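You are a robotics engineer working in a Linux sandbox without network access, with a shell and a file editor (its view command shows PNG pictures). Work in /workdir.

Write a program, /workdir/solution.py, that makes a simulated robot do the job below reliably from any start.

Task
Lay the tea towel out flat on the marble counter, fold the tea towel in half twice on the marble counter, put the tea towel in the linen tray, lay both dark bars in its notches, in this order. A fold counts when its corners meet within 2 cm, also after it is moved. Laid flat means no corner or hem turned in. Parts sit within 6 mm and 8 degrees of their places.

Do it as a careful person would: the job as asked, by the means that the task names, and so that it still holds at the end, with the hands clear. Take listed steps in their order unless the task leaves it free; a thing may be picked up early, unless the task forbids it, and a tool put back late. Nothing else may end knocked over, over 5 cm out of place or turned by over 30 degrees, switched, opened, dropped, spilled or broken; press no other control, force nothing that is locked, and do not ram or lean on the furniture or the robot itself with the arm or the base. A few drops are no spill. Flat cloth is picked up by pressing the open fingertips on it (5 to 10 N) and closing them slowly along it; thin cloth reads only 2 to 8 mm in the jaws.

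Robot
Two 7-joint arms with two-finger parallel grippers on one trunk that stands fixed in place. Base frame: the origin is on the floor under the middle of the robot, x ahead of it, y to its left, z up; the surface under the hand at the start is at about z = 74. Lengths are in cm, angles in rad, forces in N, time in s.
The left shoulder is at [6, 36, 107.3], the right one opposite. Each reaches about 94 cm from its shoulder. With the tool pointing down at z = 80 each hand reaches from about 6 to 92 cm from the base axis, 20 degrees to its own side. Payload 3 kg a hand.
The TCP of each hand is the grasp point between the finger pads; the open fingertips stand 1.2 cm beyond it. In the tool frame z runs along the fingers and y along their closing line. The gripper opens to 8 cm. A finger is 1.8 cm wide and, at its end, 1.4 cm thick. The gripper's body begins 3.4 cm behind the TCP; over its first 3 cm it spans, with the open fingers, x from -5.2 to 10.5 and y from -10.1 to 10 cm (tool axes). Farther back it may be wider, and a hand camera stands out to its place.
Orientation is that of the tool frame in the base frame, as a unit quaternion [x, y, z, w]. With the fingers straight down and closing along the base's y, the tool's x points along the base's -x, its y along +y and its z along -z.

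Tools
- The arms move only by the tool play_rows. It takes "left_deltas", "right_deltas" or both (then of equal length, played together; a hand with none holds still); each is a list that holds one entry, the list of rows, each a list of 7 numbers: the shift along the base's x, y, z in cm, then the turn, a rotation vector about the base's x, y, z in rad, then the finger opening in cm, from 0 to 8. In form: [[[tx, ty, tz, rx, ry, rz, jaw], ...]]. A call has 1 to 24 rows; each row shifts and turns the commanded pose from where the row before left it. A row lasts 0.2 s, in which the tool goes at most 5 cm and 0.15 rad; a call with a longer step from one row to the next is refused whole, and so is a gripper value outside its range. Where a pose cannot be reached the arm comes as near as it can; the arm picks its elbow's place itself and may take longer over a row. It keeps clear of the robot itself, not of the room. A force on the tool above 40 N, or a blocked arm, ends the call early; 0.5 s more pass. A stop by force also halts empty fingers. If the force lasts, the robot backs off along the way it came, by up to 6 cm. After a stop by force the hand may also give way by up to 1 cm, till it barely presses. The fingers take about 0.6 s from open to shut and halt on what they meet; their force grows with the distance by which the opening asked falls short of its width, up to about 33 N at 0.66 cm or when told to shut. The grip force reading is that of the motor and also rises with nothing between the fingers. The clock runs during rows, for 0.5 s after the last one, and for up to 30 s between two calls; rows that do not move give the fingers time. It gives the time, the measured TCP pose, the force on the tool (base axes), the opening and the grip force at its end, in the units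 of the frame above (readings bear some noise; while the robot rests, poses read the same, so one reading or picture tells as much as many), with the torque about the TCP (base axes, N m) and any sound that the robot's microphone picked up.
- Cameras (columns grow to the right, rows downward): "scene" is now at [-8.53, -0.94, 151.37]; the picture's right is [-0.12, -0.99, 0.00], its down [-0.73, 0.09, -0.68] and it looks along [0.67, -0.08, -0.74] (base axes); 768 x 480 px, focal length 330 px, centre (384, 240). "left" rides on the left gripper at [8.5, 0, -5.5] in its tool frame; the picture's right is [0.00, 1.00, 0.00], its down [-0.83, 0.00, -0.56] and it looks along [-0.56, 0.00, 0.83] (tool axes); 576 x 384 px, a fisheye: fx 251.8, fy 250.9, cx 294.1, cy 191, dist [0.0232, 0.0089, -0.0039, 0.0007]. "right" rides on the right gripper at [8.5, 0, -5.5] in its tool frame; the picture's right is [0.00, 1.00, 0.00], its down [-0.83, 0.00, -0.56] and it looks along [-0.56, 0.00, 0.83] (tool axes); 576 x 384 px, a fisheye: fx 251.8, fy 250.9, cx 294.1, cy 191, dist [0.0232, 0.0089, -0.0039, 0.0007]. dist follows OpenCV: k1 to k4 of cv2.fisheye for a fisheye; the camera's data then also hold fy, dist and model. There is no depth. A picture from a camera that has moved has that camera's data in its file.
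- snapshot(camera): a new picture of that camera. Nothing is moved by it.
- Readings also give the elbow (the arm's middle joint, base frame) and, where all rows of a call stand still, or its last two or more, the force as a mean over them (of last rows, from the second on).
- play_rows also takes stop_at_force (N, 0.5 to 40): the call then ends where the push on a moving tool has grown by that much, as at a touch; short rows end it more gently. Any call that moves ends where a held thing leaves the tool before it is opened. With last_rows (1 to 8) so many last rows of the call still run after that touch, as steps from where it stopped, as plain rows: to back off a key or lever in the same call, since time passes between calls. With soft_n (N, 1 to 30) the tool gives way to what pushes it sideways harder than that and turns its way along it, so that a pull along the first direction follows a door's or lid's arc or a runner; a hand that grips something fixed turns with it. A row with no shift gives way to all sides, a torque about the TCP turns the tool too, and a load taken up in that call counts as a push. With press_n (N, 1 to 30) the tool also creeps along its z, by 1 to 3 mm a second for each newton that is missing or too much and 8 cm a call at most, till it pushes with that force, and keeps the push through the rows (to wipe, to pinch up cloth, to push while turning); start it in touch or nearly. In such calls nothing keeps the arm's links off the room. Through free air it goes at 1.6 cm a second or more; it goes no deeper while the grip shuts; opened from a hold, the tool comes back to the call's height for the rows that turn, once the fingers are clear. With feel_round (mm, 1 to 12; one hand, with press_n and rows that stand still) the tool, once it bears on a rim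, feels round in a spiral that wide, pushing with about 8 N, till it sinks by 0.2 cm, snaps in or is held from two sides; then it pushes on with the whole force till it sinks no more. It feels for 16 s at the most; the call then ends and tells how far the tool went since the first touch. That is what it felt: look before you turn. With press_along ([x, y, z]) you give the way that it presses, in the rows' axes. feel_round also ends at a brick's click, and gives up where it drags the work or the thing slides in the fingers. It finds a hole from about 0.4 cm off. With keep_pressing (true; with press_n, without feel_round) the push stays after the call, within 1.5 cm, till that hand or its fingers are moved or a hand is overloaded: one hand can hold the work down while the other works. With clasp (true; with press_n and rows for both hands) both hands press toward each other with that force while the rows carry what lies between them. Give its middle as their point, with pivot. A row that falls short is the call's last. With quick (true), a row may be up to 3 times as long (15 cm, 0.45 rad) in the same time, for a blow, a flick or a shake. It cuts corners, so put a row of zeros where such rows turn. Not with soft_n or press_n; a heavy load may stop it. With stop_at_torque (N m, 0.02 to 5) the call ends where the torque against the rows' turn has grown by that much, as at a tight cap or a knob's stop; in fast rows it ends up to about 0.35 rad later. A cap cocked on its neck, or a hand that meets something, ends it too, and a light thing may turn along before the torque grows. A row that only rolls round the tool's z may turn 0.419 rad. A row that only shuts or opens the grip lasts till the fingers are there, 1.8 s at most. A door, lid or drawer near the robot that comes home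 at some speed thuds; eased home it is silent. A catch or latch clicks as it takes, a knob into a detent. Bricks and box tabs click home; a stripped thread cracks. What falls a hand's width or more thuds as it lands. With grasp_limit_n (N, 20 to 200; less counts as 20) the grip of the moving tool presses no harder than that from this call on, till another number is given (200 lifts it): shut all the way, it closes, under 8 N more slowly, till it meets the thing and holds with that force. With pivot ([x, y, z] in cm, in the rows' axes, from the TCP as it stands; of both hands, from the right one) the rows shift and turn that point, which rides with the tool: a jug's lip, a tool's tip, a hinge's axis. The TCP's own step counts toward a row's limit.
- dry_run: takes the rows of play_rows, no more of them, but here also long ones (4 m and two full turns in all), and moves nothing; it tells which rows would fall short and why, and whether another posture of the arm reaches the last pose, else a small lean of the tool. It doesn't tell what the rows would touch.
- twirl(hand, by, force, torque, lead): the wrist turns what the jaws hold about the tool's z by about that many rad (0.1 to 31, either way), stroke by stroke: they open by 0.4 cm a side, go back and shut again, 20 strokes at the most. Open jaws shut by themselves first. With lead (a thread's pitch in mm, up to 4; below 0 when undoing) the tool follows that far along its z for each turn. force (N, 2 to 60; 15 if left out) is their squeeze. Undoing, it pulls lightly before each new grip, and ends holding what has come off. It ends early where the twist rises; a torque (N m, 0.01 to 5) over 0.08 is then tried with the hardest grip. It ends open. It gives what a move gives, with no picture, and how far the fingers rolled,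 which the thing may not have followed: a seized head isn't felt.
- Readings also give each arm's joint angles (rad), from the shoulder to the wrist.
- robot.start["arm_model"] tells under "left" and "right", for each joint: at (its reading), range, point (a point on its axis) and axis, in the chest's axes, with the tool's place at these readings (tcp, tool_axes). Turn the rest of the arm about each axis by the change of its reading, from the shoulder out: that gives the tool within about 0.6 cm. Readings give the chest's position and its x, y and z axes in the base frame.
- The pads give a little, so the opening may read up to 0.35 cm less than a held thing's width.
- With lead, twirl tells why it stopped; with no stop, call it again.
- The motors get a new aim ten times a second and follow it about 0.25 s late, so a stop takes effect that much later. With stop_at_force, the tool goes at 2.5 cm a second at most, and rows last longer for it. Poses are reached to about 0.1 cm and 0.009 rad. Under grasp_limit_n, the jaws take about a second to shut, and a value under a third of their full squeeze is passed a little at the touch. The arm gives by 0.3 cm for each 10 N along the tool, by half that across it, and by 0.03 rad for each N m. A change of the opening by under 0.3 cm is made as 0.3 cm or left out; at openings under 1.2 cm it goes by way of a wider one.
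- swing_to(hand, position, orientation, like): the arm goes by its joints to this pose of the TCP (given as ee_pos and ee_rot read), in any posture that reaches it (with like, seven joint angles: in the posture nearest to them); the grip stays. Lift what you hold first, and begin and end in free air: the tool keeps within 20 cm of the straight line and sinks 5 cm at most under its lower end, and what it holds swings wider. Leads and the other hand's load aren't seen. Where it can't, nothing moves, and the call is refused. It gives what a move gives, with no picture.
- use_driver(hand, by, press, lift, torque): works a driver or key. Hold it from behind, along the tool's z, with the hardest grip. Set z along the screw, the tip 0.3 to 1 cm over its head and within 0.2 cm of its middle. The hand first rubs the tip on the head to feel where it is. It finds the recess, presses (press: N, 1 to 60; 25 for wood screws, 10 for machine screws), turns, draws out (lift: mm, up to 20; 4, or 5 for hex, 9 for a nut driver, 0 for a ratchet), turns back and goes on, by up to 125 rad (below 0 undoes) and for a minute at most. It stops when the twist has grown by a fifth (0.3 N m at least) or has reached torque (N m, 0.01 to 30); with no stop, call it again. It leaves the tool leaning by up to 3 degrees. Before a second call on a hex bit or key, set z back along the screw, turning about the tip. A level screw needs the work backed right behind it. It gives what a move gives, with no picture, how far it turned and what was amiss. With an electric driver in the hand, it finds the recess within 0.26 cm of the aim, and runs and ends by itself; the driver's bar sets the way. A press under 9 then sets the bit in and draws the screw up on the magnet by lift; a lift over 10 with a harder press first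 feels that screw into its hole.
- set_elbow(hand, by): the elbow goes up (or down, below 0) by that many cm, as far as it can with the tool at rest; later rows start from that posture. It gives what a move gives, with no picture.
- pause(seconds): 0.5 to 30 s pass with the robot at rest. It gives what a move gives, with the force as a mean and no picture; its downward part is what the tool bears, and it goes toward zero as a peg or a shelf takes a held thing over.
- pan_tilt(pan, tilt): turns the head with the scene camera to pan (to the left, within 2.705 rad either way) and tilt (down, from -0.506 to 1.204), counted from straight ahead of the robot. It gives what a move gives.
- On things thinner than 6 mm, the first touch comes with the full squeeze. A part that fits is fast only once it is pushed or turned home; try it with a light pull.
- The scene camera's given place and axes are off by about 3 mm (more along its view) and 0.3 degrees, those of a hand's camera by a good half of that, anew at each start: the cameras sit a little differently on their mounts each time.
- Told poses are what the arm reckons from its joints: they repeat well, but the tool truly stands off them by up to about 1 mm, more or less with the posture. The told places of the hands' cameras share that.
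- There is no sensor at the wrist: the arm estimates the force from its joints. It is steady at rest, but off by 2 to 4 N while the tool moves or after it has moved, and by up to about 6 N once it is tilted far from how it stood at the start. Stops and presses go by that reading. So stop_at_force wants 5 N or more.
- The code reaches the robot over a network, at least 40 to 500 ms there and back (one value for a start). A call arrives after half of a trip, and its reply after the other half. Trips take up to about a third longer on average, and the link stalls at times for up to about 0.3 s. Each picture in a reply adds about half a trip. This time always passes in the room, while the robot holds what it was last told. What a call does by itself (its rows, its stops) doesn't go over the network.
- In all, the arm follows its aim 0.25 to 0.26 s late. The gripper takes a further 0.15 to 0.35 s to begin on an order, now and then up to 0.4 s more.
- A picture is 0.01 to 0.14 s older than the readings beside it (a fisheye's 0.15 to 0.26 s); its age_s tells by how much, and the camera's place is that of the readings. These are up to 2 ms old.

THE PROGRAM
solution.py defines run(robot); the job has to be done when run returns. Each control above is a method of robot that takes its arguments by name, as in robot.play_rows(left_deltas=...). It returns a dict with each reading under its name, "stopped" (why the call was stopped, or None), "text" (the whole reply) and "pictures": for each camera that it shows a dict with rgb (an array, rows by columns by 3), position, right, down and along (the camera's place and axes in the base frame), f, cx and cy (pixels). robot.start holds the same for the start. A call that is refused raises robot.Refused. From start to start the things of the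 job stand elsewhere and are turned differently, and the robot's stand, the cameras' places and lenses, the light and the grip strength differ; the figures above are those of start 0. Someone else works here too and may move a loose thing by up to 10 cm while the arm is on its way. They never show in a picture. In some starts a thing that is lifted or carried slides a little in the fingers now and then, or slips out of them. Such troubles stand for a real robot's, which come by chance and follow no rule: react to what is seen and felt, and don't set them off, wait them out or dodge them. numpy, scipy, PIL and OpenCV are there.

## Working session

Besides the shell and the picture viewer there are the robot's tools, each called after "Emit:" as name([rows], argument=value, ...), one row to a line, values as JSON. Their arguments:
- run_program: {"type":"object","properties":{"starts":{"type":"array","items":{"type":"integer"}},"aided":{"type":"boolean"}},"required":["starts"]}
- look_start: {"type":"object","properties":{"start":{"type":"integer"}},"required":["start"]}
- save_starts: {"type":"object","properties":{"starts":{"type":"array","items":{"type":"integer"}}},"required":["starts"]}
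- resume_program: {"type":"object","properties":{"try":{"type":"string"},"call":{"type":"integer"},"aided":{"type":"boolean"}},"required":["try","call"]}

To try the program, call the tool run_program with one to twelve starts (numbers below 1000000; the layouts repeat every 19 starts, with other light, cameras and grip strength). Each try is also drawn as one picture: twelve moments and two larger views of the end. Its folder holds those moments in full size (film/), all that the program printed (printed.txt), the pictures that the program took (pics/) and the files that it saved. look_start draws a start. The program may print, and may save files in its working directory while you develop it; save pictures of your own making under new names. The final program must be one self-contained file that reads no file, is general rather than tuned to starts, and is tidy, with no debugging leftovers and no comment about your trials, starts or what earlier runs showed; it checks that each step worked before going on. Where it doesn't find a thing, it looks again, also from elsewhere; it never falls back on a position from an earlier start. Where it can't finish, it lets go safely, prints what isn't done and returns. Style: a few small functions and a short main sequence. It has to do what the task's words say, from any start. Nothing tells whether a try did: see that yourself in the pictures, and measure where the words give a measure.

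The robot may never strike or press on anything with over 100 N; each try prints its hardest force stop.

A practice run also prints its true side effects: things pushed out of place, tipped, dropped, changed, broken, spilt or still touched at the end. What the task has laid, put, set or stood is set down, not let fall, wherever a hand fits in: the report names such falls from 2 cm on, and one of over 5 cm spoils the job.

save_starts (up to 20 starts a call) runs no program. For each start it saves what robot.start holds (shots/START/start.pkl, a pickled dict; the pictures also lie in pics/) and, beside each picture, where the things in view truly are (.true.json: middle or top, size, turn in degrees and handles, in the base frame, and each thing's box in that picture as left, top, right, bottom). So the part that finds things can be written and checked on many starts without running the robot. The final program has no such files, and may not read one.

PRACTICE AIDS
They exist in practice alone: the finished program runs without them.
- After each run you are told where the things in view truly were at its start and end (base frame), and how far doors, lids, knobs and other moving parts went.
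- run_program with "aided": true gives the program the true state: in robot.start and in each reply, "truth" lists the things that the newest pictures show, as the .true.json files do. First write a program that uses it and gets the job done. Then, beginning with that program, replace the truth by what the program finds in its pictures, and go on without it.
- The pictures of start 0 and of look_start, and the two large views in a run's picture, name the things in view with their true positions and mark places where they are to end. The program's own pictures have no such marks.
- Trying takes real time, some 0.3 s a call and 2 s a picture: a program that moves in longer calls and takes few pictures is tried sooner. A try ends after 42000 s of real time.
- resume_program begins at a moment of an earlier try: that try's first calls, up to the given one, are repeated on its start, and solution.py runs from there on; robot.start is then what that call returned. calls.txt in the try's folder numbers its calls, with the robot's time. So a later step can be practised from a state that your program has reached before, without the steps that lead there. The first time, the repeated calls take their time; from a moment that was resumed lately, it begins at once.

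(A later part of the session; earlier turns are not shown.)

View /workdir/v/a.png

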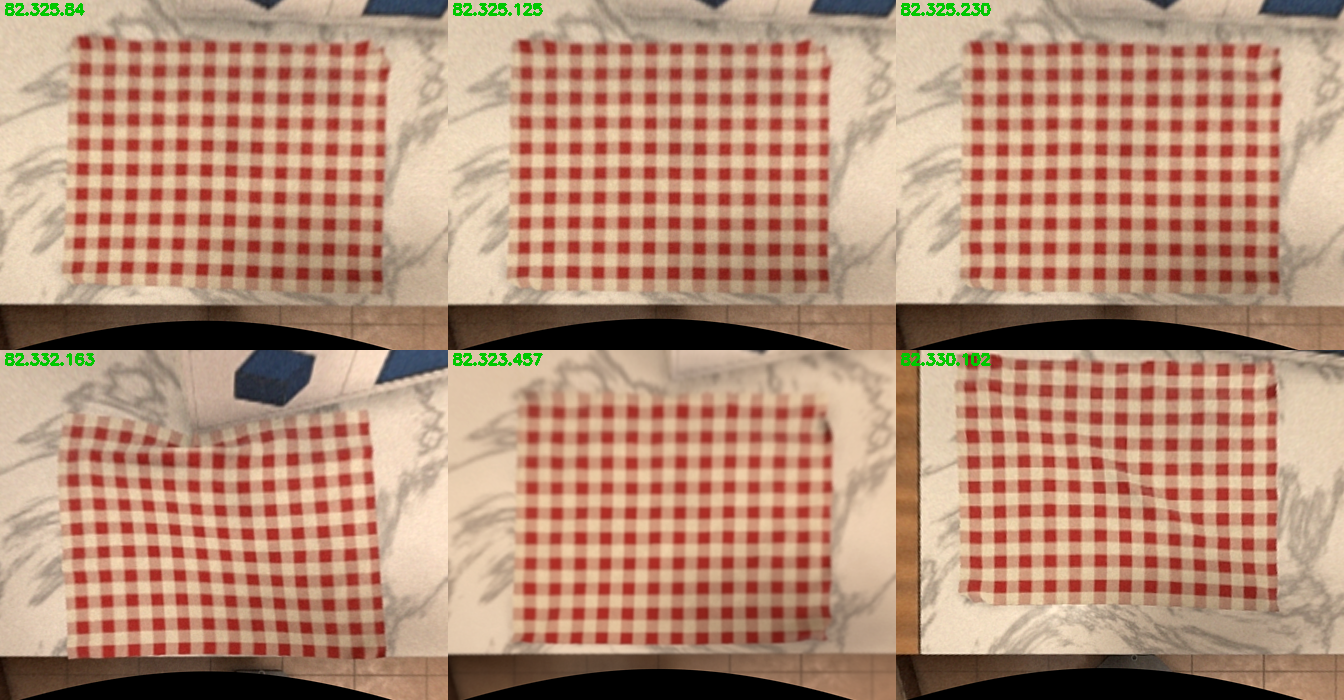

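```bash
cd /workdir; cat src/p3_move.py; cat dev/tools.py; ls runs | wc -l; ls keep | wc -l; nproc
```

```text
# ---------------------------------------------------------------- moving

def pose(at, z, yaw, lean=0.0, pitch=0.0):
    """A hand's pose: it faces the heading yaw; its fingers point down, but to the right by lean and ahead by pitch."""
    return np.array([at[0], at[1], z, yaw, lean, pitch], float)


def raised(spot, z):
    return pose(spot, z, *spot[3:])


def reach(hand, at):
    return np.linalg.norm(at[:2] - SHOULDER[hand][:2])


def wrist_turn(hand, yaw):
    """The heading as it lies within the hand's turning range."""
    return (yaw - MID_YAW[hand] + 180) % 360 - 180 + MID_YAW[hand]


Edge = namedtuple("Edge", "at along inward dip", defaults=[0.0])


def over(hand, edge, z):
    """The pose over a point of an edge, with the jaws across it and tilted down outside it by its dip."""
    return pose(edge.at, z, wrist_turn(hand, heading(edge.along)), -edge.dip * left_of(edge.along) @ edge.inward)


def orientation(hand, spot):
    """The tool's orientation for a pose, tipped outward where the arm is too short for it and inward where cramped."""
    out, angles = spot[:3] - SHOULDER[hand], np.arange(-40, 80) * 0.015
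    turn = Rotation.from_euler("xyz", [-spot[4], -spot[5], spot[3]], degrees=True) * DOWN
    tips = Rotation.from_rotvec(np.outer(angles, unit([out[1], -out[0], 0]))) * turn
    fingers = tips.apply([0, 0, 1])
    wrist = out - 20.7 * fingers
    along = (wrist * fingers).sum(1)
    stretch = np.hypot(along, np.linalg.norm(wrist - along[:, None] * fingers, axis=1) - 8.8)
    strain = np.abs(stretch - np.clip(stretch, 27, 70))
    return tips[int(np.argmin(strain + 0.5 * np.abs(angles)))]


class Arms:
    """Both arms and the cameras."""

    def __init__(self, robot):
        self.robot, self.state = robot, dict(robot.start)
        self.jaw = {hand: self.opening(hand) * (self.opening(hand) > 2) for hand in HANDS}
        self.white = {}

    def at(self, hand):
        return np.array(self.state[hand + "_ee_pos"], float)

    def turn(self, hand):
        return Rotation.from_quat(self.state[hand + "_ee_rot"])

    def here(self, hand, z=None):
        """The upright pose nearest to the hand's, at height z if that is given."""
        q = (self.turn(hand) * DOWN.inv()).as_quat()
        yaw = wrist_turn(hand, np.degrees(2 * np.arctan2(q[2], q[3])))
        return pose(self.at(hand), z or self.at(hand)[2], yaw)

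    def aloft(self, hand, z):
        """The upright pose over the hand, at height z or more."""
        x, y, height, yaw = self.here(hand)[:4]
        return pose((max(x, NEAREST), y), max(z, height), yaw)

    def opening(self, hand):
        return min(self.state[hand + "_opening"], 8.0)

    def holds(self, hand):
        return self.jaw[hand] == 0 and self.opening(hand) > 0.08

    def play(self, rows, **options):
        """Play rows for one or both hands and tell whether they were cut short."""
        for first in range(0, max(map(len, rows.values()), default=0), 24):
            deltas = {hand + "_deltas": [np.asarray(r[first:first + 24], float).tolist()] for hand, r in rows.items()}
            try:
                self.state.update(self.robot.play_rows(**deltas, **options))
            except self.robot.Refused as refusal:
                raise Trouble(f"a move was refused: {refusal}") from refusal
            if self.state["stopped"]:
                return True
        return False

    def leg(self, hand, start, turn, end, count):
        """The rows that take a hand from a pose, held at the given turn, to another."""
        extra = (turn * orientation(hand, start).inv()).as_rotvec()
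        turns = Rotation.concatenate([Rotation.from_rotvec(extra * (1 - s)) * orientation(hand, start + (end - start) * s)
                                      for s in np.linspace(0, 1, count + 1)])
        shift = np.tile((end - start)[:3] / count, (count, 1))
        return np.c_[shift, (turns[1:] * turns[:-1].inv()).as_rotvec(), np.full(count, self.jaw[hand])]

    def rows(self, paths, step):
        """The rows that take the hands through their lists of poses together."""
        rows, starts = {hand: [] for hand in paths}, {hand: (self.here(hand), self.turn(hand)) for hand in paths}
        for ends in zip(*paths.values()):
            count, excess = 1, 2
            while excess > 1 and count < 200:
                legs = {hand: self.leg(hand, *starts[hand], end, count) for hand, end in zip(paths, ends)}
                excess = max(np.linalg.norm(leg[:, :6].reshape(-1, 2, 3) / [[step], [0.145]], axis=2).max()
                             for leg in legs.values())
                count = int(np.ceil(count * excess))
            for hand, end in zip(paths, ends):
                rows[hand] += list(legs[hand])
                starts[hand] = end, orientation(hand, end)
        return rows

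    def move(self, step=4.8, **paths):
        """Move the hands through their lists of poses, by at most step in a row."""
        if self.play(self.rows(paths, step)):
            raise Trouble(self.state["stopped"].split(";")[0])
        for hand, path in paths.items():
            if np.linalg.norm(self.at(hand) - path[-1][:3]) > 1.5:
                raise Trouble(f"the {hand} hand did not get where it was sent")

    def feel(self, force, **paths):
        """Move slowly and tell whether a push of that force ended the move."""
        return self.play(self.rows(paths, 0.5), stop_at_force=force)

    def shift(self, **ways):
        """Shift the hands as they are turned."""
        count = 1 + int(max(map(np.linalg.norm, ways.values())) / 2.5)
        self.play({hand: [[*np.divide(by, count), 0, 0, 0, self.jaw[hand]]] * count for hand, by in ways.items()})

    def grip(self, width, *hands):
        self.jaw.update(dict.fromkeys(hands, width))
        self.shift(**dict.fromkeys(hands, (0, 0, 0)))

    def press(self, force, **steps):
        """Bear down on what lies under the fingertips, then go on through rows while pressing.

        The push is lighter near the shoulder, where the arm is stiff and a sliding fingertip judders.
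        """
        if min(reach(hand, self.at(hand)) for hand in steps) < CRAMPED - 3:
            force = min(force, 6)
        steps = {hand: [[0] * 6 + [self.jaw[hand]]] * 4 + rows for hand, rows in steps.items()}
        for first in range(0, max(map(len, steps.values())), 24):
            self.play({hand: rows[first:first + 24] for hand, rows in steps.items()}, press_n=force)

    def touch_down(self, **spots):
        """Bring the hands to just over their poses, or to whatever the fingertips meet first."""
        self.move(**{hand: [raised(spot, max(self.at(hand)[2] - 4, 80.5)), raised(spot, 80.5)] for hand, spot in spots.items()})
        self.feel(10, **{hand: [raised(spot, spot[2] + 0.8)] for hand, spot in spots.items()})

    def pinch(self, width, **edges):
        """Press the open fingertips on the cloth and close them along it, farther in if they catch nothing.

        One finger sweeps an edge inward against the other. Where an edge has no inward, both close alike.
        """
        widths, step = np.linspace(width, 1.4, round((width - 1.4) / 0.6) + 1, retstep=True)
        for beyond, dip in ((2, 0), (1.3, 2), (-0.3, 0)):
            self.jaw.update(dict.fromkeys(edges, width))
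            self.touch_down(**{hand: over(hand, Edge(at + (width / 2 - beyond) * inward, along, inward, max(dip, least)), TOUCH)
                               for hand, (at, along, inward, least) in edges.items()})
            self.press(PUSH, **{hand: [[*edge.inward * -step / 2, 0, 0, 0, 0, w] for w in widths[1:]]
                                for hand, edge in edges.items()})
            self.grip(0, *edges)
            edges = {hand: edge for hand, edge in edges.items() if not self.holds(hand)}
            if not edges:
                return
        raise Trouble("the pinch caught no cloth")

    def rise(self, *hands, z=88):
        self.move(**{hand: [self.here(hand, max(81.5, self.at(hand)[2])), self.aloft(hand, z)] for hand in hands})

    def release(self, width, *hands):
        self.grip(width, *hands)
        self.rise(*hands)

    def stroke(self, force, width, **paths):
        """Press the fingertips on something at the first of some poses and slide it through the others."""
        self.jaw.update(dict.fromkeys(paths, width))
        self.move(**{hand: [raised(path[0], 88)] for hand, path in paths.items()})
        self.touch_down(**{hand: path[0] for hand, path in paths.items()})
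        self.press(force, **self.rows({hand: [raised(spot, self.at(hand)[2]) for spot in path[1:]]
                                       for hand, path in paths.items()}, 0.6))
        self.rise(*paths)

    def untwist(self, hand):
        """Bring an arm whose joints have wandered back to its plain posture, with the hand where it is."""
        if abs(self.state[hand + "_joint angles"][2]) > 0.8:
            with suppress(self.robot.Refused):
                self.state.update(self.robot.swing_to(hand=hand, position=self.at(hand).tolist(), like=POSTURE,
                                                      orientation=self.turn(hand).as_quat().tolist()))

    def attempts(self, count):
        """Count attempts for as long as there is time for them."""
        return takewhile(lambda _: self.state["t"] < PATIENCE, range(count))

    def rest(self, seconds):
        self.state.update(self.robot.pause(seconds=seconds))

    def look(self, camera):
        pic = self.robot.snapshot(camera=camera)["pictures"][camera]
        if camera not in self.white:
            self.white[camera] = marble_white(pic["rgb"])
        return balanced(pic, self.white[camera])
import cv2,numpy as np,json,pickle,glob,os,sys
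def proj(c,P):
    d=np.asarray(P,float)-c['position']
    x,y,z=d@c['right'],d@c['down'],d@c['along']
    if 'dist' in c:
        r=np.maximum(np.hypot(x,y),1e-9);th=np.arctan2(r,z);k=c['dist']
        td=th*(1+k[0]*th**2+k[1]*th**4+k[2]*th**6+k[3]*th**8)
        return np.stack([c['cx']+c['f']*td*x/r,c['cy']+c['fy']*td*y/r],-1)
    return np.stack([c['cx']+c['f']*x/z,c['cy']+c['f']*y/z],-1)
def load(p):
    p=p[:-4] if p.endswith('.png') else p
    c=json.load(open(p+'.json'))
    for k in('position','right','down','along','dist'):
        if k in c:c[k]=np.array(c[k],float)
    c['rgb']=cv2.imread(p+'.png')[...,::-1].copy()
    return c
def top(c,x0,x1,y0,y1,s,z=74.1):
    X,Y=np.meshgrid(x1-np.arange(int((x1-x0)*s))/s,y1-np.arange(int((y1-y0)*s))/s,indexing='ij')
    uv=proj(c,np.stack([X,Y,np.full_like(X,z)],-1)).astype('f')
    return cv2.remap(c['rgb'][...,::-1].copy(),uv[...,0],uv[...,1],cv2.INTER_CUBIC)
def truth(i,name):
    out=[]
    for c in('scene','left','right'):
        for x in json.load(open(f'/workdir/shots/{i}/pics/000_{c}.true.json'))['things']:
            x.pop('box',None)
            if x['name']==name and x not in out: out.append(x)
    return out
def grid(ims,n):
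    h=max(i.shape[0] for i in ims);w=max(i.shape[1] for i in ims)
    ims=[cv2.copyMakeBorder(i,0,h-i.shape[0],0,w-i.shape[1],0) for i in ims]
    while len(ims)%n: ims.append(ims[0]*0)
    return np.vstack([np.hstack(ims[i:i+n]) for i in range(0,len(ims),n)])
def picpath(spec):
    """'14.1.8' -> picture of call 8 in run 14, start 1"""
    r,s,c=map(int,spec.split('.')); d=f'/workdir/runs/{r:03d}_start{s}'
    looks=[int(l.split()[0]) for l in open(d+'/log.txt') if '>look ' in l or ' look ' in l]
    ps=sorted((p for p in glob.glob(d.replace('/runs/','/keep/')+'/pics/*.png') if not os.path.basename(p).startswith('000')),key=lambda p:int(os.path.basename(p).split('_')[0]))
    return ps[len(ps)-len(looks)+looks.index(c)]
def true_corners(spec):
    r,s,c=map(int,spec.split('.')); T=None; seen=False
    for l in open(f'/workdir/runs/{r:03d}_start{s}/log.txt'):
        if l[0].isdigit():
            if seen: break
            seen=int(l.split()[0])==c
        if l.startswith('      T'): T=np.array(eval(l.split()[1]))
    return T
def layout(i):
    t=truth(i%19,'marble counter')[0]['top']; return t[0]-29.5,t[1]
def survey_white(spec,cam):
    r,s,c=map(int,spec.split('.'))
    ds=[d for d in sorted(glob.glob(f'/workdir/keep/*_start{s}')) if int(os.path.basename(d)[:3])<=r and glob.glob(d+f'/pics/00[45]_{cam}.png')]
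    return load(glob.glob(ds[-1]+f'/pics/00[45]_{cam}.png')[0])['rgb']
404
285
2
```

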